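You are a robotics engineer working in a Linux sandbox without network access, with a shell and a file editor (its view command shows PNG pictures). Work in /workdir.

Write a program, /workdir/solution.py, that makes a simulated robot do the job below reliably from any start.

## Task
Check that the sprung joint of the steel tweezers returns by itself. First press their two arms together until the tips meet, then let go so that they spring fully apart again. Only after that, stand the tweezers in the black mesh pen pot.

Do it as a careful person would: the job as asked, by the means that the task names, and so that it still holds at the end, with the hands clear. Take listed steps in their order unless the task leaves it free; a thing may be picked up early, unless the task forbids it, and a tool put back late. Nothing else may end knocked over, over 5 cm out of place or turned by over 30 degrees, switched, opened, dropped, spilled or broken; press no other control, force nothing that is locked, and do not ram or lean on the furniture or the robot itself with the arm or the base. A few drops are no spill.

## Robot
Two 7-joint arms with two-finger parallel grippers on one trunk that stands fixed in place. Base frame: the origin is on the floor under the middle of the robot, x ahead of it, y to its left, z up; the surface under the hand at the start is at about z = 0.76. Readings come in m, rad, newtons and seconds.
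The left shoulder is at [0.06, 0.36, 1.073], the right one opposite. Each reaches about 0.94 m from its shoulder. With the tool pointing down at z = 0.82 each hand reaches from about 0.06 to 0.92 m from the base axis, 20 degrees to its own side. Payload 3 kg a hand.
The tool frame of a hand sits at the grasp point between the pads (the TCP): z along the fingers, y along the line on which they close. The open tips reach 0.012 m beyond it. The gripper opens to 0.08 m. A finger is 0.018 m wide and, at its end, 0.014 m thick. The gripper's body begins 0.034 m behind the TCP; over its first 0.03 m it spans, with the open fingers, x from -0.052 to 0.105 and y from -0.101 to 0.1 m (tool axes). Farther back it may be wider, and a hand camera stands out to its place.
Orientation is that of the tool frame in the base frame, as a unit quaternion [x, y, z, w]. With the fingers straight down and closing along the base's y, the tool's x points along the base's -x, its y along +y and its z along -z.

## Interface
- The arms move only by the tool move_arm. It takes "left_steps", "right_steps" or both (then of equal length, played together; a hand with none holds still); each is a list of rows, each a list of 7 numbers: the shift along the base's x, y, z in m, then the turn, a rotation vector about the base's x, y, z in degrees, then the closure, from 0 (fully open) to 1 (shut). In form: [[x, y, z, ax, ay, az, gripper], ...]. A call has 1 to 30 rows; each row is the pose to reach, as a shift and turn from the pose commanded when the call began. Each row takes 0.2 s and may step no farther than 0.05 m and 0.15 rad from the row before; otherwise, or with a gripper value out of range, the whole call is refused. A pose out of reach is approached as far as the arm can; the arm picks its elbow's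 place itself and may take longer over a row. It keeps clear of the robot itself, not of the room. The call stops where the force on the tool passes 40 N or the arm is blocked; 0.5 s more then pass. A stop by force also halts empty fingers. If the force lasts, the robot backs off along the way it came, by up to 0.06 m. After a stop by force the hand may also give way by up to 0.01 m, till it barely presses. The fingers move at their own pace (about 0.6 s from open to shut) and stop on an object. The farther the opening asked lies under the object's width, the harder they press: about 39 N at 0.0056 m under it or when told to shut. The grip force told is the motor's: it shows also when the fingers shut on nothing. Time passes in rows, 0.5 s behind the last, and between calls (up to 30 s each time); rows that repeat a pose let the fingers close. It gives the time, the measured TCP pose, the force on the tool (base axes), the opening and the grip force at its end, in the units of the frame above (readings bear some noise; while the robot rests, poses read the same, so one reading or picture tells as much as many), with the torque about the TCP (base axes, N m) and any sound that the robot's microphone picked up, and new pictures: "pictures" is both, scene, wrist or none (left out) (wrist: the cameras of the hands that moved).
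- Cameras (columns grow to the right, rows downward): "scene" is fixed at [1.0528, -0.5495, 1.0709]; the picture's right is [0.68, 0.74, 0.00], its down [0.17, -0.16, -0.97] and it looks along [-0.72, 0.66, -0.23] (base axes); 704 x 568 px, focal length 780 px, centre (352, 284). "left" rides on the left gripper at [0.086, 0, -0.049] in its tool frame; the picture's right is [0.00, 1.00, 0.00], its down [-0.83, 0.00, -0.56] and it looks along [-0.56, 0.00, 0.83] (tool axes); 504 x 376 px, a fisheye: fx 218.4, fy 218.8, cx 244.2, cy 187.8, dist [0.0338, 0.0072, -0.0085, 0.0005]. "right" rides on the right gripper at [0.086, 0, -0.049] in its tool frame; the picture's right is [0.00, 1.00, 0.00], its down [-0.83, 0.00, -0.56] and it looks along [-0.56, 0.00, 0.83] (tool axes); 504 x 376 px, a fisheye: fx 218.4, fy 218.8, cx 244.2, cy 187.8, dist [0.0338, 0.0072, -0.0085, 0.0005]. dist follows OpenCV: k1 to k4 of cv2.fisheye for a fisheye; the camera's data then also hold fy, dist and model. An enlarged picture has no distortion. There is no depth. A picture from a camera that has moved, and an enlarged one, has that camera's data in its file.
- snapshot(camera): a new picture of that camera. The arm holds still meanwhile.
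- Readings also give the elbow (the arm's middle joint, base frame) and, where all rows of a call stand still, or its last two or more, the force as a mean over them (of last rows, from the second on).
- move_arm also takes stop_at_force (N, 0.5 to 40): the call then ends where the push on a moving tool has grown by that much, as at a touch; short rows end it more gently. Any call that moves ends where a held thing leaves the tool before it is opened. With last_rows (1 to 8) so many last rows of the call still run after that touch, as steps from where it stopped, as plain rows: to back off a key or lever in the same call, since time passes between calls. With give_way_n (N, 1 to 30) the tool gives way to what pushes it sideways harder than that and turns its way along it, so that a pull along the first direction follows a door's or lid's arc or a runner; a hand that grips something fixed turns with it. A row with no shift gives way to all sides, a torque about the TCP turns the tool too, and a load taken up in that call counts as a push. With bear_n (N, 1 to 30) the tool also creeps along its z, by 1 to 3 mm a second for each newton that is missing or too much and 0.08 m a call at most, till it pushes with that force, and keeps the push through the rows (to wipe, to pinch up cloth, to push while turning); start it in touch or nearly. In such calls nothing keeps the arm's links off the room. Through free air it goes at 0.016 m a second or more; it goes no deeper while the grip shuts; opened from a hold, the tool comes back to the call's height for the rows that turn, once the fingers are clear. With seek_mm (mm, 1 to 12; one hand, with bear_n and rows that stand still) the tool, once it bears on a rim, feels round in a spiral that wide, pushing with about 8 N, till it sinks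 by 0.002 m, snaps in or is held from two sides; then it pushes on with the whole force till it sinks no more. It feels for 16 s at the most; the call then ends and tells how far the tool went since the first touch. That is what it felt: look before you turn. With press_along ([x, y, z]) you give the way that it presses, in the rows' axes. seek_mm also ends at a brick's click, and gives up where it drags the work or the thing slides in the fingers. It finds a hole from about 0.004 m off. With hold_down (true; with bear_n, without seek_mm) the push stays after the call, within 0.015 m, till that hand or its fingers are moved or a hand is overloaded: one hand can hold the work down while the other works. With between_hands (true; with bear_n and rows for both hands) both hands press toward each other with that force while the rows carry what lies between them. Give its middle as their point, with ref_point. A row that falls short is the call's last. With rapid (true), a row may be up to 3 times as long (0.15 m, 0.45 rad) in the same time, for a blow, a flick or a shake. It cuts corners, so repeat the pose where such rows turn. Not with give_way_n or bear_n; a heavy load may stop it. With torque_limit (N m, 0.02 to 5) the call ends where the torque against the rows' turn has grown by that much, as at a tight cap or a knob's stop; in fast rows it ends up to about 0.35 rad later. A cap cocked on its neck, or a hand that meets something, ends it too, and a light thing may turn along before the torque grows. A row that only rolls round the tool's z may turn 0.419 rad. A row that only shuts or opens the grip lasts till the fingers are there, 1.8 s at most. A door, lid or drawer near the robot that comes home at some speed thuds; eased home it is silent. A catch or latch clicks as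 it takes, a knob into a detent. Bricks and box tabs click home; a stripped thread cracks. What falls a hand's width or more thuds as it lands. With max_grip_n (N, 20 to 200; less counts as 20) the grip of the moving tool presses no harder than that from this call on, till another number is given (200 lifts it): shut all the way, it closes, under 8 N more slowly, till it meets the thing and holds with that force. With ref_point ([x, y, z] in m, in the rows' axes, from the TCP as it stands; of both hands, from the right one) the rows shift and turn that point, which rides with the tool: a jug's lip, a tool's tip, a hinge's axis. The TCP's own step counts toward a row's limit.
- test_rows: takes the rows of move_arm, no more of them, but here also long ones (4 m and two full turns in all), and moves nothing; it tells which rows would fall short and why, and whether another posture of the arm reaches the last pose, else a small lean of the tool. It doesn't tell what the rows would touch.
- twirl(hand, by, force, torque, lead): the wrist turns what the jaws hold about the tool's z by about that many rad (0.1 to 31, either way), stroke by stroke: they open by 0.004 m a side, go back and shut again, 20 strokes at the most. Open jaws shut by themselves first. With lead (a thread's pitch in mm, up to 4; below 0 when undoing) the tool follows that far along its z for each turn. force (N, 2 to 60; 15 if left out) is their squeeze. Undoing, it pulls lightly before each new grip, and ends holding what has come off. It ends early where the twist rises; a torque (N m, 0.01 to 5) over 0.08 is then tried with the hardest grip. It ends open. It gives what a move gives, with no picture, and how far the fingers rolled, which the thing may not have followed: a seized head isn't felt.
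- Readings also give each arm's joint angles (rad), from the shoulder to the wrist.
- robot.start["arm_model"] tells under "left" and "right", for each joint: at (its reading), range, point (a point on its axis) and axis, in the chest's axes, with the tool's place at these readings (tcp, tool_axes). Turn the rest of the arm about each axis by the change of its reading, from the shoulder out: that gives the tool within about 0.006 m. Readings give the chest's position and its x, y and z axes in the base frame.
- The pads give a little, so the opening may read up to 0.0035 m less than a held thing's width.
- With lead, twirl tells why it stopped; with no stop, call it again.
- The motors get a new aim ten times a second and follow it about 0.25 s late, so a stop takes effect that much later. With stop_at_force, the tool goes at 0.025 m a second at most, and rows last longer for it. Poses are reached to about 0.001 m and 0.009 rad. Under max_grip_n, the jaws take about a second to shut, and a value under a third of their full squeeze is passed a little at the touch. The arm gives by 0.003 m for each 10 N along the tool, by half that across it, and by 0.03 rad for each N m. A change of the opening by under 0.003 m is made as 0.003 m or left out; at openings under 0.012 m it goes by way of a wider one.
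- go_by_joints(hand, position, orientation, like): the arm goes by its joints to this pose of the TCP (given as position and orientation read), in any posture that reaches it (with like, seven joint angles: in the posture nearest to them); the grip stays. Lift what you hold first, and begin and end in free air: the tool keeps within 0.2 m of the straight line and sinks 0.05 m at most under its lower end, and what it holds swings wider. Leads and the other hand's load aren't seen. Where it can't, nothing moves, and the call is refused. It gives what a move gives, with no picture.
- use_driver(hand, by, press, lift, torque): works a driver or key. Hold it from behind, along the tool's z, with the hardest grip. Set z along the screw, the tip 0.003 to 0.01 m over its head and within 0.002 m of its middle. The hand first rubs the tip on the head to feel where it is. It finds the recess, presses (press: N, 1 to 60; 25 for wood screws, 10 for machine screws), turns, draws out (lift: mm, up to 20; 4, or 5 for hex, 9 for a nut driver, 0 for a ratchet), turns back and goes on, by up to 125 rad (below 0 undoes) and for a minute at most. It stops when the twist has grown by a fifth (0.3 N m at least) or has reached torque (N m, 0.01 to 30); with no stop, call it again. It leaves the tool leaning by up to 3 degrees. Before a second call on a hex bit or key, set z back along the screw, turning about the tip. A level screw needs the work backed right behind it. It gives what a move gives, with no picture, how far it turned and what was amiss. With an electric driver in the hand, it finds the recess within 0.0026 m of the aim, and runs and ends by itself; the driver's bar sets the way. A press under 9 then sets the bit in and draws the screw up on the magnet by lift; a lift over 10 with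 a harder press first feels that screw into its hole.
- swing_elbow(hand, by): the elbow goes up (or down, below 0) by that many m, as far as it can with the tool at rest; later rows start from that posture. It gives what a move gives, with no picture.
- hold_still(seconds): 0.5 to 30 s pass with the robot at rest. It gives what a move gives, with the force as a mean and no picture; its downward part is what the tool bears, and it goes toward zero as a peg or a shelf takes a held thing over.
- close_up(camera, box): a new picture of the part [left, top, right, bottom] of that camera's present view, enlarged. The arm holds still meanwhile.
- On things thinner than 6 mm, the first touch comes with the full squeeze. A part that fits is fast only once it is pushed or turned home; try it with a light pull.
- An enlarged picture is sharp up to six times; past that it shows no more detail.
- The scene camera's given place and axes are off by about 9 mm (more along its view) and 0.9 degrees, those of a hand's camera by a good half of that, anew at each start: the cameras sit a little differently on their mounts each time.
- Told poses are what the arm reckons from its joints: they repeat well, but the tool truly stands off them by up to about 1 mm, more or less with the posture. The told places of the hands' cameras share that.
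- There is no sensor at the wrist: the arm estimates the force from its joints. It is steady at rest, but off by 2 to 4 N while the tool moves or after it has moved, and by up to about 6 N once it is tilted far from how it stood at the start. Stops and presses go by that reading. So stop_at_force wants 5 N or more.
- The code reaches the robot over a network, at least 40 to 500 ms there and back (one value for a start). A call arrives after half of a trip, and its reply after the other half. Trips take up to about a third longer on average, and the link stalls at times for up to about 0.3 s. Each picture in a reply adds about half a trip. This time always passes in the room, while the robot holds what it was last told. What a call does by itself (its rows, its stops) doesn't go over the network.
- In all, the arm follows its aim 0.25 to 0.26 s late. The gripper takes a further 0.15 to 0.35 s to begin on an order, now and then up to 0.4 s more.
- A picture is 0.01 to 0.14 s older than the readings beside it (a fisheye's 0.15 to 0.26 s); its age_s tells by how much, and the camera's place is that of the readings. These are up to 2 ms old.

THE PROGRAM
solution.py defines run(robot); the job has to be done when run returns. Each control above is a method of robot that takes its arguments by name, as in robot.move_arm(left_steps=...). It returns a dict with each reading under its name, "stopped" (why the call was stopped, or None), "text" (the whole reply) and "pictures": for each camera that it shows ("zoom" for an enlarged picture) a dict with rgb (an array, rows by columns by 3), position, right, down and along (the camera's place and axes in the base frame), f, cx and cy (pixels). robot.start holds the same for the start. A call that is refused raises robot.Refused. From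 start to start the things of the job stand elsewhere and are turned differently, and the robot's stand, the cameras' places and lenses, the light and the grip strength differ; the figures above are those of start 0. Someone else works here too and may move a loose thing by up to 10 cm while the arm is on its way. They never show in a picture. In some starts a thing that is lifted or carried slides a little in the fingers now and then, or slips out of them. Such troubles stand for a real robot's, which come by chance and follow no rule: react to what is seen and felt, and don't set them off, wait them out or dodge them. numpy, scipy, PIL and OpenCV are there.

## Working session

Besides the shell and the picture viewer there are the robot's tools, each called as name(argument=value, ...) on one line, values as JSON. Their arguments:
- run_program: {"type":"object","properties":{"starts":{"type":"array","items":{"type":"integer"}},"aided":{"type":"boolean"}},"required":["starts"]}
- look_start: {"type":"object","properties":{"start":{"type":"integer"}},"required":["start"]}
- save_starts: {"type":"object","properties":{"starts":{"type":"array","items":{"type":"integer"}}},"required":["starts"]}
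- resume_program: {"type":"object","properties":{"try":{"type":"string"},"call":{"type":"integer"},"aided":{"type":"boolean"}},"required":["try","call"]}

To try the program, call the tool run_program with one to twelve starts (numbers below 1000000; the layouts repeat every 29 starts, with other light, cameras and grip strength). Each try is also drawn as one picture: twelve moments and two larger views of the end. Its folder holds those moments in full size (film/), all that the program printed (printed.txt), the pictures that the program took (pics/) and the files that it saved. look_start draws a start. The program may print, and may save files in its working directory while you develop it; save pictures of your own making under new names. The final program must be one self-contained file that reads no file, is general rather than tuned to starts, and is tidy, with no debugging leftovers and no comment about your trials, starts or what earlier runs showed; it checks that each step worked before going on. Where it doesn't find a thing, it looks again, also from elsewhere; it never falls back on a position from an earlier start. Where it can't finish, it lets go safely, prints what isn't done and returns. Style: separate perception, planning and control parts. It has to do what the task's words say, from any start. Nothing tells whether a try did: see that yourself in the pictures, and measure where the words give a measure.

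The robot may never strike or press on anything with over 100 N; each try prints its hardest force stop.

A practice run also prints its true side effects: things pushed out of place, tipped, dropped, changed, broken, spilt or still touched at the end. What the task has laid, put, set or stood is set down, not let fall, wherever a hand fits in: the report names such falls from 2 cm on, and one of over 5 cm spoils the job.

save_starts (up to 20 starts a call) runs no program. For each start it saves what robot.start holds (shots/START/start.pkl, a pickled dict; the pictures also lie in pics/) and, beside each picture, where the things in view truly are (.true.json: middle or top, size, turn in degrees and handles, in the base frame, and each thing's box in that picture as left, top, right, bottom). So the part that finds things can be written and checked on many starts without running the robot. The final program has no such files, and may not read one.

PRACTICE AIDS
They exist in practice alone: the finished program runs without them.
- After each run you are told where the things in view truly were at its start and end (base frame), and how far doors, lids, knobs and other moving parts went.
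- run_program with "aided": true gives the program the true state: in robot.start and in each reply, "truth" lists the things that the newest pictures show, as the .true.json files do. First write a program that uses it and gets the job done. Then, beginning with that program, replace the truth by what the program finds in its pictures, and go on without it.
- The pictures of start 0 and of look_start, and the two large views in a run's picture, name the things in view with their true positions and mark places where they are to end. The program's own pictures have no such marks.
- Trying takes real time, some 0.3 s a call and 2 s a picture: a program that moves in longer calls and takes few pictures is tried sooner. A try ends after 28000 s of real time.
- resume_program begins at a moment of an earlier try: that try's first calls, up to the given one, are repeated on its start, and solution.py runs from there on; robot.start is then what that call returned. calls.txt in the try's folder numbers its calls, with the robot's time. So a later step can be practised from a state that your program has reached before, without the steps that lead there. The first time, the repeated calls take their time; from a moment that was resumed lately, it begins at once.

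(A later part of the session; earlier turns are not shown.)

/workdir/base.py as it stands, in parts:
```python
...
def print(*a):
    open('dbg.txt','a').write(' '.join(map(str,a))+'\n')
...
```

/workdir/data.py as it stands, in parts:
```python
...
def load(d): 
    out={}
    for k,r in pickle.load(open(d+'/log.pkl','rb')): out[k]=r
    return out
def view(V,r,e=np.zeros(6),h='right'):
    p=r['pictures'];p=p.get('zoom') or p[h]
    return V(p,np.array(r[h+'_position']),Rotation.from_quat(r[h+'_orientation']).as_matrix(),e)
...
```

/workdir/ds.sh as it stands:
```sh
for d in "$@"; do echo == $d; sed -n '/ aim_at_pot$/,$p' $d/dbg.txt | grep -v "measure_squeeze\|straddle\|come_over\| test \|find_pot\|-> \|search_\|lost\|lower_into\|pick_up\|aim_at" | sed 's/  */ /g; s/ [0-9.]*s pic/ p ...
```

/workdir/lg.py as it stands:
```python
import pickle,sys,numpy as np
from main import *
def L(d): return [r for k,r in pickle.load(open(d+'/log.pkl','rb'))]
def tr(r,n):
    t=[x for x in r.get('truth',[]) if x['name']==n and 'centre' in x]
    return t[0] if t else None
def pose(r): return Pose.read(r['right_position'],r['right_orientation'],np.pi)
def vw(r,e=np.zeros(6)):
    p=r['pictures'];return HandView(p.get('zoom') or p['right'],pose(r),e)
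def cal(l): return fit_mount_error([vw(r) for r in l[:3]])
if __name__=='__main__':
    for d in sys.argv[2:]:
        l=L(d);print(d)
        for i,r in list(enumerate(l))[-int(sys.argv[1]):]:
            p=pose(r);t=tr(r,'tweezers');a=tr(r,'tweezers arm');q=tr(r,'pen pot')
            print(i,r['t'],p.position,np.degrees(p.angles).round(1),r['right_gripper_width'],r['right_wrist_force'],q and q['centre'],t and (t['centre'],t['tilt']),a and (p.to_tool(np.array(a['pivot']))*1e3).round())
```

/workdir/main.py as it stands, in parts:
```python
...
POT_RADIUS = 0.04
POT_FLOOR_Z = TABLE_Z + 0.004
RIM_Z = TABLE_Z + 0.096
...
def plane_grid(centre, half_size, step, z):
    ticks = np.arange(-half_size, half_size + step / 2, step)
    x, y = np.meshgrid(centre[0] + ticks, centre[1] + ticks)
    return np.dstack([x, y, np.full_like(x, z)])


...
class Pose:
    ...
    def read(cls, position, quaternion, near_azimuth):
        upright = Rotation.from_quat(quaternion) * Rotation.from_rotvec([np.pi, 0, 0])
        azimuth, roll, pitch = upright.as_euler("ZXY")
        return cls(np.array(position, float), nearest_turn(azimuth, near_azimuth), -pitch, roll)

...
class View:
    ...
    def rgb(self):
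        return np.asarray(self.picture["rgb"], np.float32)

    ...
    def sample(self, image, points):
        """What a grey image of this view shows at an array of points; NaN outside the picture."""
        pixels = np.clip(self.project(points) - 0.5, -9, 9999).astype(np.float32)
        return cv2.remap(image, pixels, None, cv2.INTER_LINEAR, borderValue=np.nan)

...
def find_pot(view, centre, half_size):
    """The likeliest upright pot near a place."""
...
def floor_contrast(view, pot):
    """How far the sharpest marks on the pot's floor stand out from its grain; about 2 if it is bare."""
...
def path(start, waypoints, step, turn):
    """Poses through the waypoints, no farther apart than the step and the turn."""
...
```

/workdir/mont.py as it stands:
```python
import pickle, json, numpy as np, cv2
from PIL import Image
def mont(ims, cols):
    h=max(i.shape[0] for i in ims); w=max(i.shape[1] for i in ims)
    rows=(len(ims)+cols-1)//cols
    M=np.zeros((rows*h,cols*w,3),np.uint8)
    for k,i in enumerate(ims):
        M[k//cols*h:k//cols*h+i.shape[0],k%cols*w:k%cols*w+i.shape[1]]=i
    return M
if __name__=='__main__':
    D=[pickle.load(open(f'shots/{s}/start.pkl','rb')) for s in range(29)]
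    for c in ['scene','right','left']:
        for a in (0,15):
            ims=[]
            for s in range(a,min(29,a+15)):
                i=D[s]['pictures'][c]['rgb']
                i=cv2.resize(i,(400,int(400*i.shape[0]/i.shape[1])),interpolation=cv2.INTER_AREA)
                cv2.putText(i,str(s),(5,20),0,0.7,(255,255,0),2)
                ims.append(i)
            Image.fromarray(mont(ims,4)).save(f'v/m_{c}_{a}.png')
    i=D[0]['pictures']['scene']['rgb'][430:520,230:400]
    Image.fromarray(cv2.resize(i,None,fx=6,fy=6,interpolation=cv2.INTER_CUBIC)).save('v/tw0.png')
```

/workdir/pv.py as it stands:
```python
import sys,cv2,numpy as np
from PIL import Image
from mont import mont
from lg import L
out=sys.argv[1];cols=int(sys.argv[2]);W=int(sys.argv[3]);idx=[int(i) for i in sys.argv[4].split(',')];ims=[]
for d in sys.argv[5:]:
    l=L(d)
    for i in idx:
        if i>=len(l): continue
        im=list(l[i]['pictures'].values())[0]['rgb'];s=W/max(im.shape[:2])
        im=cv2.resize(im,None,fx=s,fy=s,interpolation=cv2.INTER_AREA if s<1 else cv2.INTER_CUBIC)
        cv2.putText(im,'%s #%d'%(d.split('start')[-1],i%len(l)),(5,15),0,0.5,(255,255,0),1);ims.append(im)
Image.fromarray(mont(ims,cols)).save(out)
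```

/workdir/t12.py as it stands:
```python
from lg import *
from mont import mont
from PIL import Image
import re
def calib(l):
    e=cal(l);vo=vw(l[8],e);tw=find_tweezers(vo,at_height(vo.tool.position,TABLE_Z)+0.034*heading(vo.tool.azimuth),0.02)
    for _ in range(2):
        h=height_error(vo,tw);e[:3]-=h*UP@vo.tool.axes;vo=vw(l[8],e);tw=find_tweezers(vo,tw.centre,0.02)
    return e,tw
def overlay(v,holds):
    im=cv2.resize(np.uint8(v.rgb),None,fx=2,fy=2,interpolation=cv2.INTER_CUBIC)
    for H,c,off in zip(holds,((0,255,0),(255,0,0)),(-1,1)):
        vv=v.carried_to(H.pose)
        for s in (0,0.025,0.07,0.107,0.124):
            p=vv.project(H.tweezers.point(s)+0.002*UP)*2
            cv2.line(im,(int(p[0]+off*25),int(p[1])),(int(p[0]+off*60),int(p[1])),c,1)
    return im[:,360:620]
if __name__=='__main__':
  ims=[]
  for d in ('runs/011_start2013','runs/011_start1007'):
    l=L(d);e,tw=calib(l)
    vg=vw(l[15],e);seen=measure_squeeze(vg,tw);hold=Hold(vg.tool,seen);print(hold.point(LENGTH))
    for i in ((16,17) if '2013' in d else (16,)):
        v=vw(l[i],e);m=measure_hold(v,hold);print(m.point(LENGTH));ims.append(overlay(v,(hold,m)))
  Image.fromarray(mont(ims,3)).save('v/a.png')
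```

View /workdir/runs/014_start6/film.png

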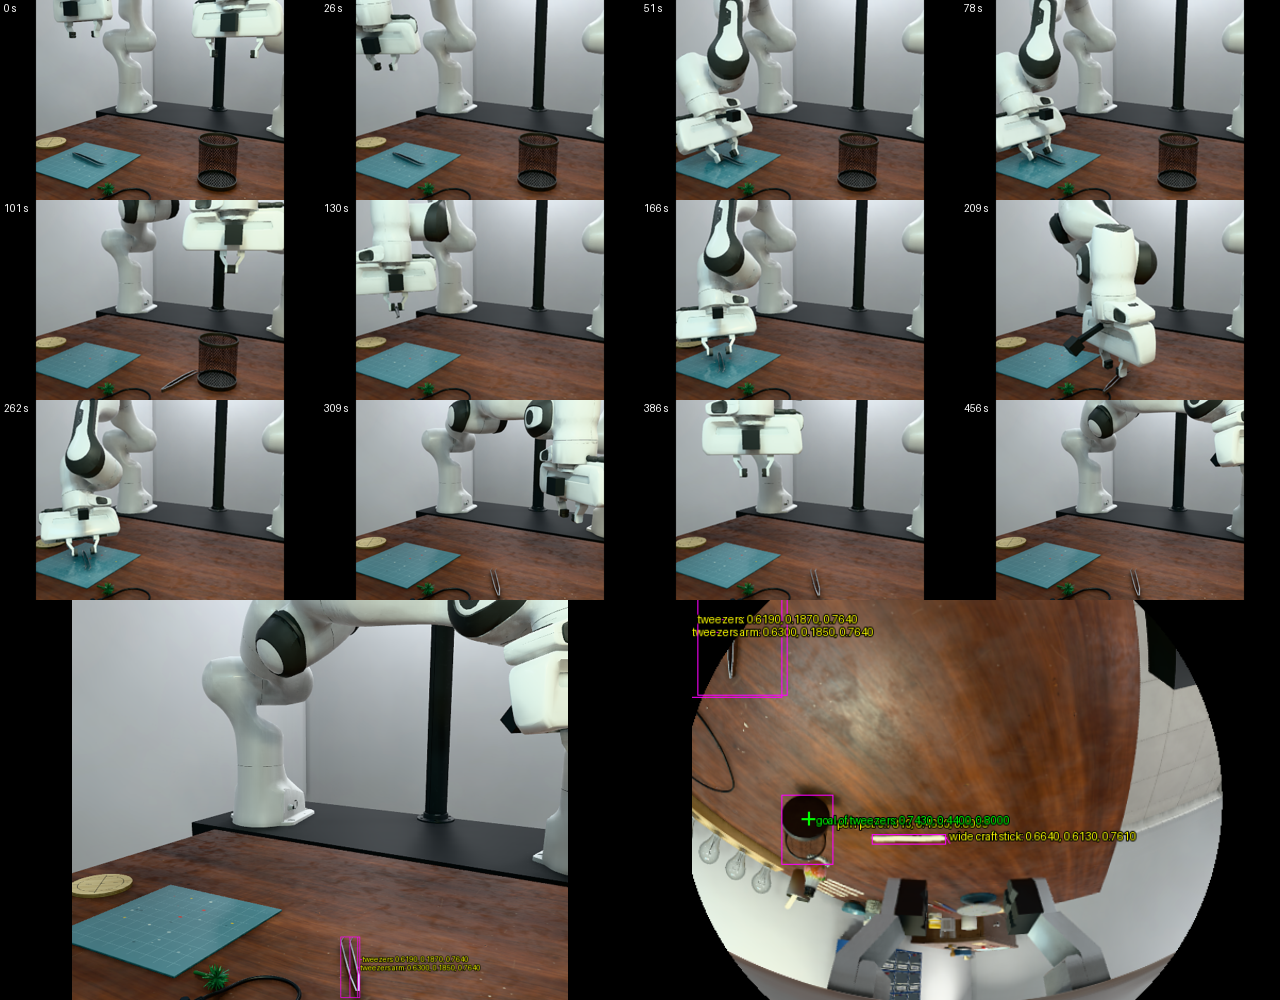

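```bash
cd /workdir && cat > solution.py <<'E'
def run(robot):
    r=robot.snapshot(camera="scene");robot.snapshot(camera="right")
    print([ (x['name'],x['centre'],x.get('tilt'),x.get('yaw')) for x in r.get('truth',[]) if 'centre' in x and x['name'] in('tweezers','pen pot')])
    print(robot.start['right_position'],robot.start['right_gripper_width'])
E
sh ds.sh runs/014_start22 | tail -12; sh ds.sh runs/014_start26; grep -n "stop " runs/014_start26/dbg.txt | cut -c1-220
```

```text
== runs/014_start22
 81.0 TROUBLE slip at [0.2554, 0.1019, 0.9534]
 87.2 stands_in_pot
 89.1 truth tw [0.285, 0.087, 0.764] 134.0 0
 89.1 floor_contrast 2.202 p 17
 90.8 floor_contrast 3.796 p 18
== runs/014_start26
 88.9 TROUBLE slip at [0.427, -0.1353, 0.9339]
 97.6 stands_in_pot
 99.9 truth tw [0.427, -0.148, 0.77] -178.0 90
 99.9 floor_contrast 2.234 p 19
 101.9 floor_contrast 2.213 p 20
 104.2 floor_contrast 2.156 p 21
 106.8  TW([ 487.2 -144.6] az182.7 lie0 sc0.97 ) p 22
 112.9  TW([ 487.3 -144.5] az182.8 lie0 sc0.98 ) p 23
 119.1  TW([ 486.7 -144.1] az182.5 lie0 sc1.00 ) p 24
 131.6 TROUBLE slip at [0.3072, -0.0957, 0.9468]
 140.4 stands_in_pot
 142.4 truth tw [0.428, -0.203, 0.764] -118.0 180
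 142.4 floor_contrast 2.338 p 27
 144.5 floor_contrast 2.231 p 28
 146.7 floor_contrast 2.330 p 29
 150.9  TW([ 483.2 -228.2] az159.0 lie-1 sc0.94 ) p 30
 158.2  TW([ 485. -228.5] az159.5 lie-1 sc0.95 ) p 31
 164.2  TW([ 484.4 -228.3] az159.5 lie-1 sc0.98 ) p 32
 177.3 TROUBLE slip at [0.2862, -0.1018, 0.951]
 187.4 stands_in_pot
 189.5 truth tw [0.218, -0.254, 0.764] 72.0 180
 189.5 floor_contrast 2.217 p 35
 191.5 floor_contrast 2.392 p 36
 193.7 floor_contrast 2.333 p 37
 198.2  TW([187. 38.3] az270.6 lie0 sc0.76 ) p 38
 204.4  TW([300.1 -16.9] az275.0 lie0 sc0.34 ) p 39
 208.0  TW([167. -96.6] az270.7 lie0 sc0.38 ) p 40
 212.1  TW([ 383.8 -132. ] az184.3 lie0 sc0.21 ) p 41
 216.4  TW([167.3 -34.3] az92.3 lie0 sc0.42 ) p 42
 220.8  TW([243.2 -81.7] az18.7 lie0 sc0.27 ) p 43
 225.0  TW([ 157.9 -238.8] az350.3 lie-1 sc0.81 ) p 44
 225.0 fetch
 241.9 stop 174 stopped in row 12 (right hand): the force on the tool passed its limit at 40 N (the readings a
 244.9 lay_down G(0.055 35 180)
 267.8 truth tw [0.592, -0.16, 0.767] 165.0 180
 267.8  TW([ 579. -218.9] az82.4 lie-1 sc0.96 ) p 45
 274.4  TW([ 579.2 -220. ] az82.5 lie-1 sc0.95 ) p 46
 280.4  TW([ 579.5 -218.8] az82.4 lie-1 sc0.99 ) p 47
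 293.0 TROUBLE pot belief POT([ 254.9 -101.4] sc0.77)
 303.3 truth tw [0.214, -0.113, 0.931] 93.0 130
 310.0 truth tw [0.275, -0.082, 0.975] -45.0 160
 315.4 truth tw [0.254, -0.079, 0.931] 80.0 130
 315.4 measure_hold HOLD(tilt 35.1 tips [66.7 2.3 63.9] sc0.64) p 53
 325.7 truth tw [0.281, -0.08, 0.826] 84.0 101
 331.3 stands_in_pot
 334.6 truth tw [0.29, -0.078, 0.817] 31.0 124
 334.6 floor_contrast 7.151 p 55
38:  96.3       stop 62 lost [0.427, -0.1353, 0.9339] 0.0
60: 139.1       stop 92 lost [0.3072, -0.0957, 0.9468] 0.0
82: 186.1       stop 122 lost [0.2862, -0.1018, 0.951] 0.0
118: 241.9       stop 174 stopped in row 12 (right hand): the force on the tool passed its limit at 40 N (the readings are from after th [0.2125, -0.2485, 0.7754] 0.032
```

resume_program(try="runs/014_start6", call=96, aided=true)

```text
start 6: the program ran to its end; ended at 126 s after 2 calls; force stops 0; side effects: pen pot tipped; pen pot was pushed out of place; tweezers is still touched; tweezers arm is still touched; picture: runs/015_start6/film.png
truly, at the start (base frame, m): tweezers arm middle [0.641, -0.066, 0.767], turned to -0.0 degrees (shut 0.0, open 4.0); tweezers middle [0.634, -0.056, 0.767], turned 0.0 degrees; pen pot top [0.572, 0.258, 0.764], turned 48.0 degrees; pen pot middle [0.572, 0.258, 0.809], turned 48.0 degrees; plywood disc middle [0.6, -0.25, 0.763], turned -50.0 degrees; hard rubber glue board middle [0.64, -0.06, 0.761], turned -88.0 degrees; plywood disc middle [0.73, -0.25, 0.763], turned -90.0 degrees; plastic grass tuft middle [0.727, 0.083, 0.769], turned -102.0 degrees; bulb tester switch middle [0.844, -0.24, 0.785], turned to -11.0 degrees (shut -11.0, open 11.0)
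truly, at the end (base frame, m): tweezers arm middle [0.618, 0.202, 0.765], turned to 4.1 degrees (shut 0.0, open 4.0); tweezers middle [0.614, 0.211, 0.765], turned -136.0 degrees; pen pot top [0.687, 0.525, 0.8], turned -56.0 degrees; wood chip middle [0.722, 0.276, 0.761], turned -90.0 degrees; wood chip middle [0.764, 0.204, 0.761], turned -90.0 degrees; plastic grass tuft middle [0.727, 0.083, 0.769], turned -102.0 degrees; wood chip middle [0.736, 0.277, 0.761], turned -90.0 degrees; glue gun trigger middle [0.856, 0.129, 0.776], turned to -0.0 degrees (shut 0.0, open 20.0); glue gun middle [0.846, 0.12, 0.776], turned -90.0 degrees; glue gun cord middle [0.879, 0.128, 0.774]; hard rubber glue board middle [0.64, -0.06, 0.761], turned -88.0 degrees; pen pot middle [0.724, 0.55, 0.8], turned -56.0 degrees; wide craft stick middle [0.664, 0.613, 0.761], turned -23.0 degrees; plywood disc middle [0.6, -0.25, 0.763], turned -50.0 degrees; plywood disc middle [0.73, -0.25, 0.763], turned -90.0 degrees
truly, parts that move: tweezers arm turns from 0 (shut) to 4 (open) degrees: -0 at the start, -0 to 4.1 on the way, 4.1 at the end; bulb tester switch turns from -11 (shut) to 11 (open) degrees: -11 at the start, -11 to -11 on the way, -11 at the end; glue stick in the gun slides from 0 (shut) to 45 (open) mm: -0 at the start, -0 to -0 on the way, -0 at the end; glue gun trigger turns from 0 (shut) to 20 (open) degrees: -0 at the start, -0 to -0 on the way, -0 at the end
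[('tweezers', [0.614, 0.211, 0.765], 179, -136.0), ('pen pot', [0.71, 0.569, 0.801], 89, -57.0)]
[0.64, 0.1861, 0.7736] 0.0076
```

resume_program(try="runs/014_start6", call=95, aided=true)

```text
start 6: the program ran to its end; ended at 124 s after 2 calls; force stops 0; side effects: none; picture: runs/016_start6/film.png
truly, at the start (base frame, m): tweezers arm middle [0.641, -0.066, 0.767], turned to -0.0 degrees (shut 0.0, open 4.0); tweezers middle [0.634, -0.056, 0.767], turned 0.0 degrees; pen pot top [0.572, 0.258, 0.764], turned 48.0 degrees; pen pot middle [0.572, 0.258, 0.809], turned 48.0 degrees; plywood disc middle [0.6, -0.25, 0.763], turned -50.0 degrees; hard rubber glue board middle [0.64, -0.06, 0.761], turned -88.0 degrees; plywood disc middle [0.73, -0.25, 0.763], turned -90.0 degrees; plastic grass tuft middle [0.727, 0.083, 0.769], turned -102.0 degrees; bulb tester switch middle [0.844, -0.24, 0.785], turned to -11.0 degrees (shut -11.0, open 11.0)
truly, at the end (base frame, m): tweezers arm middle [0.616, 0.186, 0.764], turned to -0.0 degrees (shut 0.0, open 4.0); tweezers middle [0.609, 0.195, 0.764], turned -108.0 degrees; pen pot top [0.572, 0.258, 0.764], turned 48.0 degrees; pen pot middle [0.572, 0.258, 0.809], turned 48.0 degrees; wood chip middle [0.722, 0.276, 0.761], turned -90.0 degrees; wood chip middle [0.764, 0.204, 0.761], turned -90.0 degrees; plastic grass tuft middle [0.727, 0.083, 0.769], turned -102.0 degrees; wood chip middle [0.736, 0.277, 0.761], turned -90.0 degrees; glue gun trigger middle [0.856, 0.129, 0.776], turned to -0.0 degrees (shut 0.0, open 20.0); glue gun middle [0.846, 0.12, 0.776], turned -90.0 degrees; glue gun cord middle [0.879, 0.128, 0.774]; hard rubber glue board middle [0.64, -0.06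, 0.761], turned -88.0 degrees; wide craft stick middle [0.664, 0.613, 0.761], turned -23.0 degrees; plywood disc middle [0.6, -0.25, 0.763], turned -50.0 degrees; plywood disc middle [0.73, -0.25, 0.763], turned -90.0 degrees
truly, parts that move: tweezers arm turns from 0 (shut) to 4 (open) degrees: -0 at the start, -0 to 4.1 on the way, -0 at the end; bulb tester switch turns from -11 (shut) to 11 (open) degrees: -11 at the start, -11 to -11 on the way, -11 at the end; glue stick in the gun slides from 0 (shut) to 45 (open) mm: -0 at the start, -0 to -0 on the way, -0 at the end; glue gun trigger turns from 0 (shut) to 20 (open) degrees: -0 at the start, -0 to -0 on the way, -0 at the end
[('tweezers', [0.609, 0.195, 0.764], 180, -108.0), ('pen pot', [0.572, 0.258, 0.809], 0, 48.0)]
[0.64, 0.186, 0.7735] 0.032
```

```bash
cd /workdir && python3 pv.py v/a.png 3 500 17,18 runs/014_start22; sed -n '/81.0 TROUBLE/,$p' runs/014_start22/dbg.txt | cut -c1-150; sed -n '/225.0 .*find_tw/,/267.8/p' runs/014_start26/dbg.txt | cut -c1-250; sed -n '165,180p' runs/014_start26/calls.txt | tr '\n' ';'; ls runs/014_start26/film
```

```text
  81.0 TROUBLE slip at [0.2554, 0.1019, 0.9534]
  86.0       stop 57 lost [0.2554, 0.1019, 0.9534] 0.0
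  86.0 aim_at_pot -> False
  87.2 stands_in_pot
  89.1       truth tw [0.285, 0.087, 0.764] 134.0 0
  89.1     find_pot POT([226.  136.8] sc0.72) 0.1s pic 17
  89.1     floor_contrast 2.202 0.0s pic 17
  90.8     find_pot POT([228.  137.7] sc0.60) 0.1s pic 18
  90.8     floor_contrast 3.796 0.0s pic 18
  90.8 stands_in_pot -> True
 225.0     find_tweezers TW([ 157.9 -238.8] az350.3 lie-1 sc0.81 sq0.00) 1.1s pic 44
 225.0       test  row 4, 5, 6 (row 4: the arm would meet the robot's body; short by 0.021 m and 0.4
 225.0 fetch
 225.0       test  row 3, 4, 5, 6 (row 3: joint 2, 4 at its end (1 is at the shoulder); short by 0.0
 225.0       test  row 4 (row 4: joint 2, 4 at its end (1 is at the shoulder); short by 0.116 m and 
 225.0       test  row 3, 4, 5, 6 (row 3: joint 2, 4 at its end (1 is at the shoulder); short by 0.0
 225.0       test  row 2, 3, 4 (row 2: joint 2, 4 at its end (1 is at the shoulder); short by 0.012 
 225.0       test  row 4, 5, 6 (row 4: joint 2, 4 at its end (1 is at the shoulder); short by 0.027 
 225.0       test  row 3, 4, 5, 6 (row 3: joint 2, 4 at its end (1 is at the shoulder); short by 0.0
 225.0       test  row 4 (row 4: joint 2, 4 at its end (1 is at the shoulder); short by 0.116 m and 
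 225.0       test  row 3, 4, 5, 6 (row 3: joint 2, 4 at its end (1 is at the shoulder); short by 0.0
 225.0       test  row 2, 3, 4 (row 2: joint 2, 4 at its end (1 is at the shoulder); short by 0.012 
 225.0       test  row 4, 5, 6 (row 4: joint 2, 4 at its end (1 is at the shoulder); short by 0.027 
 241.9       stop 174 stopped in row 12 (right hand): the force on the tool passed its limit at 40 N (the readings are from after th [0.2125, -0.2485, 0.7754] 0.032
 244.9 lay_down G(0.055 35 180)
 263.7 search_tweezers [ 586.9 -163.1  779.8]
 267.8       truth tw [0.592, -0.16, 0.767] 165.0 180
165 226.9 s test_rows;166 227.0 s test_rows;167 227.2 s test_rows;168 227.4 s test_rows;169 227.6 s test_rows;170 227.8 s test_rows;171 227.9 s test_rows;172 228.1 s test_rows;173 228.3 s test_rows;174 228.5 s test_rows;175 228.7 s test_rows;176 228.8 s test_rows;177 231.9 s move_arm;178 236.9 s move_arm;179 239.0 s move_arm;180 241.9 s move_arm;00_0s.png
01_19s.png
02_44s.png
03_63s.png
04_89s.png
05_107s.png
06_136s.png
07_164s.png
08_205s.png
09_242s.png
10_303s.png
11_335s.png
```

View /workdir/v/a.png

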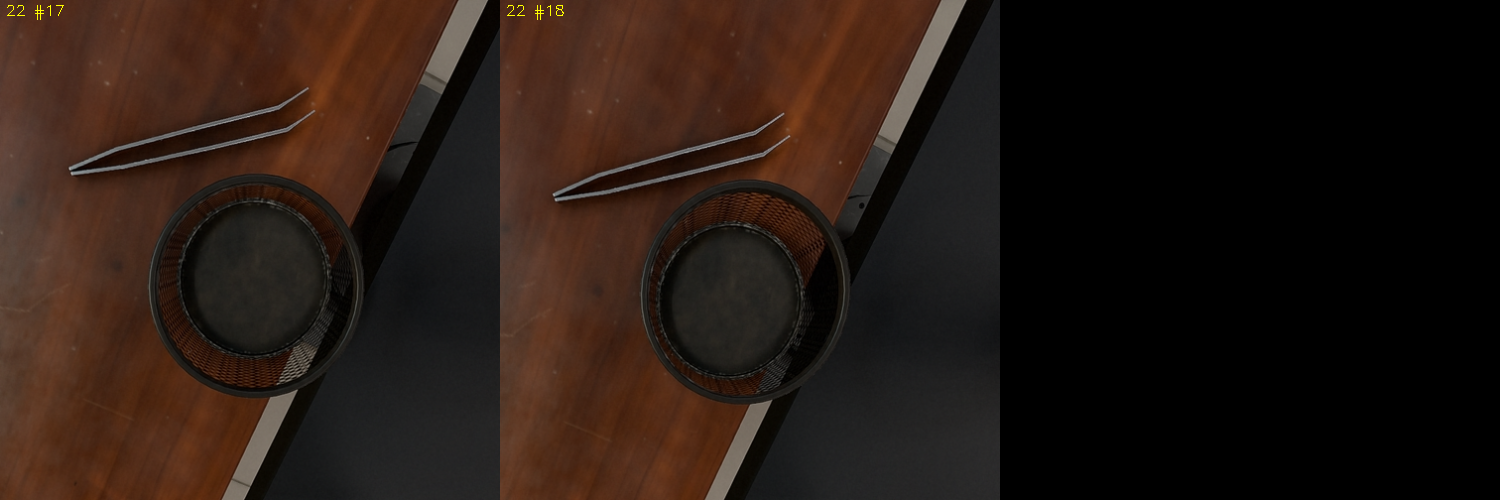

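```bash
cd /workdir && cat > solution.py <<'E'
def run(robot):
    print(robot.start['text'])
    r=robot.snapshot(camera="scene");robot.snapshot(camera="right")
E
cat t20.py
```

```text
from t12 import *
import pickle
D=pickle.load(open('finals.pkl','rb'))
def ev(view,pot,s1,s2,s3,ret=False):
    g=plane_grid(pot.centre,0.04,0.0005,POT_FLOOR_Z)
    mouth=g+(view.origin-g)*(RIM_Z-POT_FLOOR_Z)/(view.origin[2]-POT_FLOOR_Z)
    r=np.maximum(*(np.linalg.norm((p-pot.centre)[...,:2],axis=-1) for p in (g,mouth)))
    grey=np.nan_to_num(view.sample(np.log(view.rgb.mean(2)+10),g))
    d=np.abs(cv2.GaussianBlur(grey,(0,0),s1)-cv2.GaussianBlur(grey,(0,0),s2))
    if s3: d=cv2.GaussianBlur(d,(0,0),s3)
    m=r<0.029
    if ret: return np.uint8(np.clip(128+200*(grey-np.median(grey[m])),0,255)*np.where(m,1,0.6))
    return np.percentile(d[m],99),np.median(d[m])
ims=[]
for d,V,pot in D:
    print(d[5:].ljust(16),' | '.join(' '.join('%.3f/%.1f'%(a,a/b) for a,b in (ev(v,pot,*p) for v in V)) for p in ((1,3,0),(1.5,4,0),(1,3,2))))
    im=np.hstack([ev(v,pot,1,3,0,True) for v in V]);im=np.dstack([im]*3);cv2.putText(im,d[14:],(2,12),0,0.5,(255,255,0),1);ims.append(im)
Image.fromarray(mont(ims,4)).save('v/a.png')
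```

resume_program(try="runs/014_start26", call=180)

```text
start 26: the program ran to its end; ended at 243 s after 2 calls; force stops 1, the hardest at 40 N; side effects: none; picture: runs/017_start26/film.png
truly, at the start (base frame, m): tweezers arm middle [0.591, -0.166, 0.767], turned to -0.0 degrees (shut 0.0, open 4.0); tweezers middle [0.584, -0.156, 0.767], turned 0.0 degrees; pen pot top [0.298, -0.077, 0.764], turned 66.0 degrees; plywood disc middle [0.55, -0.35, 0.763], turned -50.0 degrees; plywood disc middle [0.68, -0.35, 0.763], turned -90.0 degrees; plastic grass tuft middle [0.677, -0.017, 0.769], turned -102.0 degrees; hard rubber glue board middle [0.59, -0.16, 0.761], turned -88.0 degrees; pen pot middle [0.298, -0.077, 0.809], turned 66.0 degrees; bulb tester switch middle [0.795, -0.34, 0.785], turned to -11.0 degrees (shut -11.0, open 11.0); glue gun trigger middle [0.806, 0.029, 0.776], turned to -0.0 degrees (shut 0.0, open 20.0); glue gun middle [0.796, 0.02, 0.776], turned -90.0 degrees; glue gun cord middle [0.829, 0.029, 0.774]; glue stick in the gun middle [0.824, -0.045, 0.774], slid to -0.0 (shut 0.0, open 0.045)
truly, at the end (base frame, m): tweezers arm middle [0.211, -0.244, 0.764], turned to -0.0 degrees (shut 0.0, open 4.0); tweezers middle [0.218, -0.254, 0.764], turned 72.0 degrees; pen pot top [0.298, -0.077, 0.764], turned 66.0 degrees; pen pot middle [0.298, -0.077, 0.809], turned 66.0 degrees; plywood disc middle [0.55, -0.35, 0.763], turned -50.0 degrees; hard rubber glue board middle [0.59, -0.16, 0.761], turned -88.0 degrees
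truly, parts that move: tweezers arm turns from 0 (shut) to 4 (open) degrees: -0 at the start, -0 to 4.1 on the way, -0 at the end; bulb tester switch turns from -11 (shut) to 11 (open) degrees: -11 at the start, -11 to -11 on the way, -11 at the end; glue gun trigger turns from 0 (shut) to 20 (open) degrees: -0 at the start, -0 to -0 on the way, -0 at the end; glue stick in the gun slides from 0 (shut) to 45 (open) mm: -0 at the start, -0 to -0 on the way, -0 at the end
t: 241.9
left_position: [0.35, 0.6601, 1.1197]
left_orientation: [0.0, 1.0, 0.0, 0.0]
left_wrist_force: [-0.8, -0.8, 1.7]
left_ft_torque: [0.35, -0.05, 0.08]
left_gripper_width: 0.08
left_grip_force: 0.1
left_joint angles: [-0.103, -0.536, -0.606, 2.377, -0.312, 1.234, -0.534]
left_elbow: [-0.0471, 0.3958, 1.379]
right_position: [0.2127, -0.2481, 0.7756]
right_orientation: [0.082, 0.95, 0.026, -0.3]
right_wrist_force: [0.3, 2.6, -1.1]
right_ft_torque: [-0.2, 0.04, 0.23]
right_gripper_width: 0.032
right_grip_force: 0.1
right_joint angles: [0.024, 0.14, 0.403, 2.978, 0.503, 0.613, 0.113]
right_elbow: [0.1779, -0.3251, 1.375]
right joints allow a turn about the tool's z of: [1.92, -4.363]
chest position: [0.0002, 0.0001, 1.0727]
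chest axes: [[1.0, 0.0, 0.0], [0.0, 1.0, 0.0], [0.0, 0.0, 1.0]]
stops so far: 1, the hardest at 40 N
stopped in row 12 (right hand): the force on the tool passed its limit at 40 N (the readings are from after the stop); the commanded pose is now the measured one
```

```bash
cd /workdir && cat t12.py | head -30; cat > t21.py <<'E'
from t12 import *
from lg import L,vw
d='runs/014_start22';l=L(d);e=calib(l) if True else None
ims=[]
for i in (17,18):
    v=vw(l[i],e);pot=find_pot(v,np.array([0.226,0.138,0.76]),0.03);print(pot,floor_contrast(v,pot))
    g=plane_grid(pot.centre,0.04,0.0005,POT_FLOOR_Z)
    mouth=g+(v.origin-g)*(RIM_Z-POT_FLOOR_Z)/(v.origin[2]-POT_FLOOR_Z)
    m=np.maximum(*(np.linalg.norm((p-pot.centre)[...,:2],axis=-1) for p in (g,mouth)))<0.029
    grey=np.nan_to_num(v.sample(np.log(v.rgb.mean(2)+10),g))
    marks = np.abs(cv2.GaussianBlur(grey, (0, 0), 1) - cv2.GaussianBlur(grey, (0, 0), 3));marks=cv2.GaussianBlur(marks,(0,0),2)
    print(np.percentile(marks[m],[50,90,99]))
    for a in (128+200*(grey-np.median(grey[m])),marks*5000):
        ims.append(cv2.resize(np.dstack([np.uint8(np.clip(a,0,255)*np.where(m,1,0.6))]*3),None,fx=2,fy=2))
Image.fromarray(mont(ims,4)).save('v/a.png')
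E
python3 t21.py
```

```text
from lg import *
from mont import mont
from PIL import Image
import re
def calib(l):
    e=cal(l);vo=vw(l[8],e);tw=find_tweezers(vo,at_height(vo.tool.position,TABLE_Z)+0.034*heading(vo.tool.azimuth),0.02)
    for _ in range(2):
        h=height_error(vo,tw);e[:3]-=h*UP@vo.tool.axes;vo=vw(l[8],e);tw=find_tweezers(vo,tw.centre,0.02)
    return e,tw
def overlay(v,holds):
    im=cv2.resize(np.uint8(v.rgb),None,fx=2,fy=2,interpolation=cv2.INTER_CUBIC)
    for H,c,off in zip(holds,((0,255,0),(255,0,0)),(-1,1)):
        vv=v.carried_to(H.pose)
        for s in (0,0.025,0.07,0.107,0.124):
            p=vv.project(H.tweezers.point(s)+0.002*UP)*2
            cv2.line(im,(int(p[0]+off*25),int(p[1])),(int(p[0]+off*60),int(p[1])),c,1)
    return im[:,360:620]
if __name__=='__main__':
  ims=[]
  for d in ('runs/011_start2013','runs/011_start1007'):
    l=L(d);e,tw=calib(l)
    vg=vw(l[15],e);seen=measure_squeeze(vg,tw);hold=Hold(vg.tool,seen);print(hold.point(LENGTH))
    for i in ((16,17) if '2013' in d else (16,)):
        v=vw(l[i],e);m=measure_hold(v,hold);print(m.point(LENGTH));ims.append(overlay(v,(hold,m)))
  Image.fromarray(mont(ims,3)).save('v/a.png')Traceback (most recent call last):
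  File "/workdir/t21.py", line 6, in <module>
    v=vw(l[i],e);pot=find_pot(v,np.array([0.226,0.138,0.76]),0.03);print(pot,floor_contrast(v,pot))
  File "/workdir/lg.py", line 9, in vw
    p=r['pictures'];return HandView(p.get('zoom') or p['right'],pose(r),e)
                           ~~~~~~~~^^^^^^^^^^^^^^^^^^^^^^^^^^^^^^^^^^^^^^^
  File "/workdir/main.py", line 146, in __init__
    self.origin = self.origin + tool.axes @ mount_error[:3]
                                ~~~~~~~~~~^~~~~~~~~~~~~~~~~
ValueError: setting an array element with a sequence. The requested array has an inhomogeneous shape after 1 dimensions. The detected shape was (2,) + inhomogeneous part.
```

View /workdir/v/a.png

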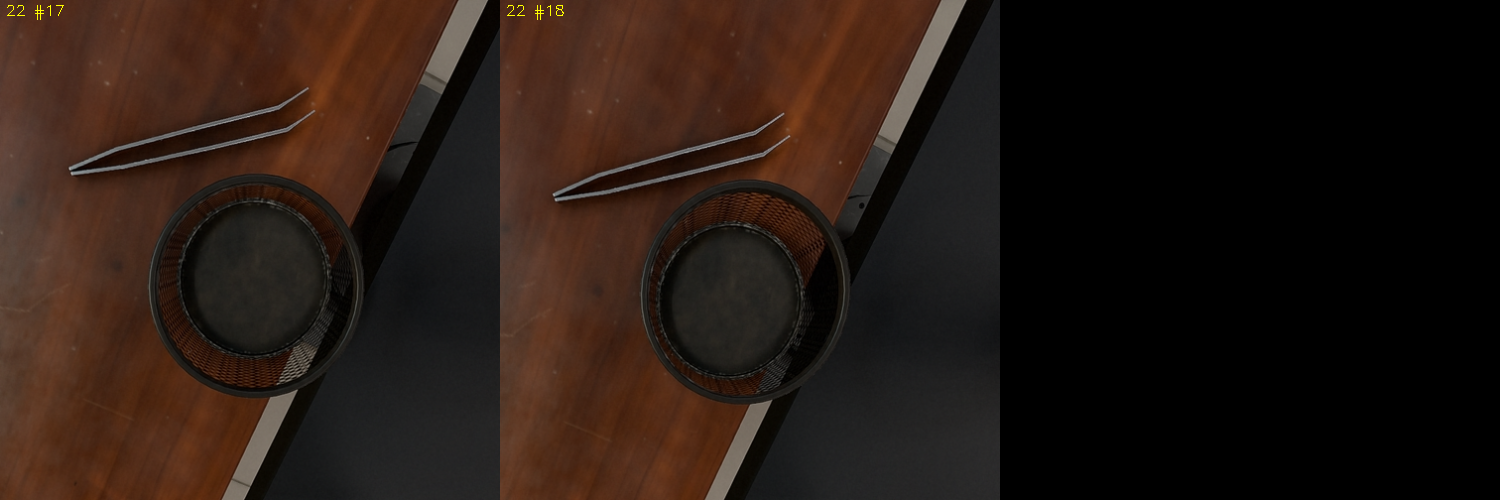

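```bash
cd /workdir && sed -i 's/e=calib(l) if True else None/e=calib(l)[0]/' t21.py && python3 t21.py
```

```text
Pot(centre=array([0.226605, 0.1369  , 0.76    ]), score=0.7214155197143555) 2.320408344268799
[0.01136991 0.01749978 0.02661487]
Pot(centre=array([0.22803775, 0.137595  , 0.76      ]), score=0.6161291599273682) 3.6671788692474365
[0.0119389  0.01919735 0.04414877]
```

View /workdir/v/a.png

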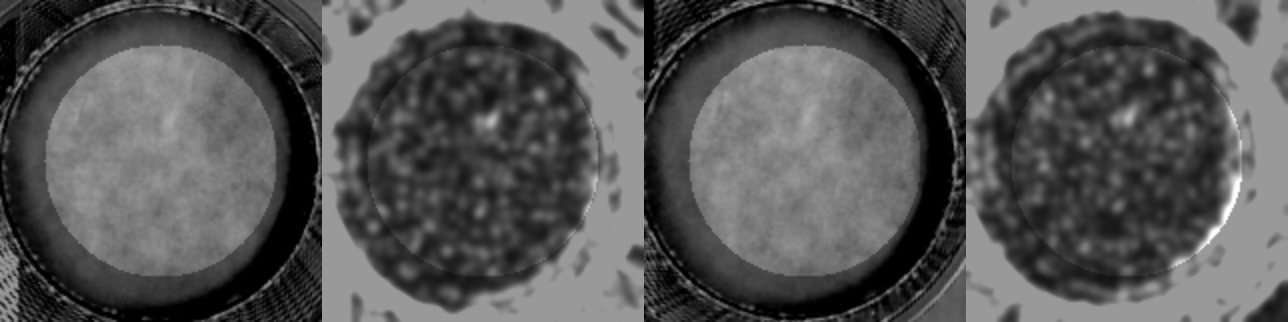

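```bash
cd /workdir && cat > t22.py <<'E'
from t12 import *
import pickle,glob,re,os
if not os.path.exists('finals2.pkl'):
    D=[(d,V,pot,None) for d,V,pot in pickle.load(open('finals.pkl','rb'))]
    for d in sorted(glob.glob('runs/01[34]_start*')):
        l=L(d);e=calib(l)[0]
        for m in re.finditer(r'floor_contrast \S+ \S+ pic (\d+)',open(d+'/dbg.txt').read()):
            i=int(m.group(1));v=vw(l[i],e);q=tr(l[i],'pen pot');t=tr(l[i],'tweezers')
            pot=find_pot(v,np.array(q['centre']),0.02)
            D.append((d+'#%d'%i,[v],pot,bool(t and t['centre'][2]>0.8)))
    pickle.dump(D,open('finals2.pkl','wb'))
D=pickle.load(open('finals2.pkl','rb'))
def fc(view,pot,R,Rm,pc=99):
    floor = plane_grid(pot.centre, POT_RADIUS, 0.0005, POT_FLOOR_Z)
    mouth = floor + (view.origin - floor) * (RIM_Z - POT_FLOOR_Z) / (view.origin[2] - POT_FLOOR_Z)
    r=np.linalg.norm((np.array([floor, mouth]) - pot.centre)[..., :2], axis=-1)
    m=(r[0]<R)&(r[1]<Rm)
    if m.mean() < 0.1: return 0.0
    grey = np.nan_to_num(view.sample(np.log(view.rgb.mean(2) + 10), floor))
    marks = np.abs(cv2.GaussianBlur(grey, (0, 0), 1) - cv2.GaussianBlur(grey, (0, 0), 3))
    marks = cv2.GaussianBlur(marks, (0, 0), 2)[m]
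    return float(np.percentile(marks, pc) / (np.median(marks) + 1e-4))
for d,V,pot,f in D:
    print(d[5:].ljust(18),f,' | '.join(' '.join('%.1f'%fc(v,pot,*p) for v in V) for p in ((0.029,0.029),(0.026,0.029),(0.024,0.029))))
E
python3 t22.py
```

```text
010_start101       None 9.2 5.5 | 8.9 5.2 | 8.7 4.9
010_start202       None 6.9 7.0 | 0.0 0.0 | 0.0 0.0
010_start303       None 11.7 6.6 | 10.7 6.0 | 9.8 5.7
010_start404       None 13.2 10.1 | 11.4 9.9 | 0.0 9.3
010_start505       None 6.4 5.4 | 5.5 3.4 | 5.1 0.0
010_start606       None 9.7 7.5 | 9.4 7.0 | 9.1 6.4
011_start1007      None 6.7 3.5 | 6.3 3.6 | 5.7 3.8
011_start123456    None 5.1 9.1 | 4.8 8.6 | 4.5 7.6
011_start2013      None 7.3 4.8 | 7.3 0.0 | 6.9 0.0
011_start31415     None 5.7 5.9 | 5.4 5.3 | 0.0 0.0
011_start35021     None 8.1 14.7 | 8.2 14.4 | 8.0 13.7
011_start47777     None 7.2 8.1 | 7.2 8.0 | 7.1 7.5
011_start58003     None 10.7 18.9 | 9.8 19.3 | 9.3 18.4
011_start600123    None 7.1 8.8 | 6.9 8.5 | 6.5 8.1
011_start712345    None 10.9 6.8 | 10.5 6.0 | 9.5 5.0
011_start84521     None 5.0 3.4 | 4.9 3.5 | 4.3 3.5
011_start9150      None 12.3 10.3 | 11.7 9.3 | 11.1 9.0
011_start999001    None 9.4 7.6 | 9.5 7.0 | 9.7 6.7
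012_start12        None 6.4 3.2 | 6.4 2.9 | 6.3 2.6
012_start18        None 2.1 2.1 | 2.1 1.9 | 2.1 1.9
012_start2         None 4.5 6.0 | 4.4 4.9 | 4.1 4.7
012_start24        None 2.1 2.0 | 2.1 2.0 | 2.1 2.0
013_start18#19     False 1.9 | 1.8 | 1.8
013_start18#20     False 1.9 | 1.9 | 1.8
013_start18#21     False 1.8 | 0.0 | 0.0
013_start18#27     False 2.0 | 1.9 | 1.9
013_start18#28     False 2.1 | 2.0 | 1.9
013_start18#29     False 2.0 | 1.9 | 1.9
013_start18#36     False 2.2 | 2.2 | 2.1
013_start18#37     False 2.1 | 2.0 | 1.9
013_start18#38     False 1.9 | 0.0 | 0.0
013_start18#52     True 9.6 | 8.9 | 8.4
013_start24#28     True 12.0 | 11.7 | 10.9
013_start25#19     False 2.3 | 2.2 | 2.2
013_start25#20     False 2.2 | 2.2 | 2.2
013_start25#21     False 2.1 | 2.1 | 2.1
013_start25#27     False 2.1 | 2.1 | 2.2
013_start25#28     False 2.1 | 2.2 | 2.2
013_start25#29     False 2.2 | 2.2 | 2.1
013_start25#51     True 7.2 | 6.9 | 6.7
014_start22#17     False 2.3 | 2.1 | 2.2
014_start22#18     False 3.7 | 2.1 | 2.1
014_start26#19     False 2.2 | 2.2 | 2.2
014_start26#20     False 2.2 | 2.2 | 2.2
014_start26#21     False 2.2 | 2.3 | 2.3
014_start26#27     False 2.3 | 2.4 | 2.4
014_start26#28     False 2.2 | 2.2 | 2.2
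014_start26#29     False 2.3 | 2.4 | 2.4
014_start26#35     False 2.2 | 2.2 | 2.3
014_start26#36     False 2.3 | 2.4 | 2.5
014_start26#37     False 2.3 | 2.2 | 2.3
014_start26#55     True 7.2 | 7.0 | 6.8
014_start28#18     False 2.4 | 2.6 | 2.7
014_start28#19     False 2.4 | 2.5 | 2.6
014_start28#20     False 0.0 | 0.0 | 0.0
014_start28#26     True 11.5 | 7.7 | 6.8
014_start6#18      False 1.8 | 1.8 | 1.8
014_start6#19      False 0.0 | 0.0 | 0.0
014_start6#20      False 0.0 | 0.0 | 0.0
014_start8#27      False 2.0 | 2.0 | 2.0
014_start8#28      False 2.2 | 2.4 | 2.5
014_start8#29      False 0.0 | 0.0 | 0.0
014_start8#35      False 2.1 | 2.0 | 2.1
014_start8#36      False 2.4 | 2.5 | 2.5
014_start8#37      False 0.0 | 0.0 | 0.0
014_start8#54      True 2.7 | 2.8 | 2.8
014_start8#55      True 5.6 | 5.8 | 5.8
```

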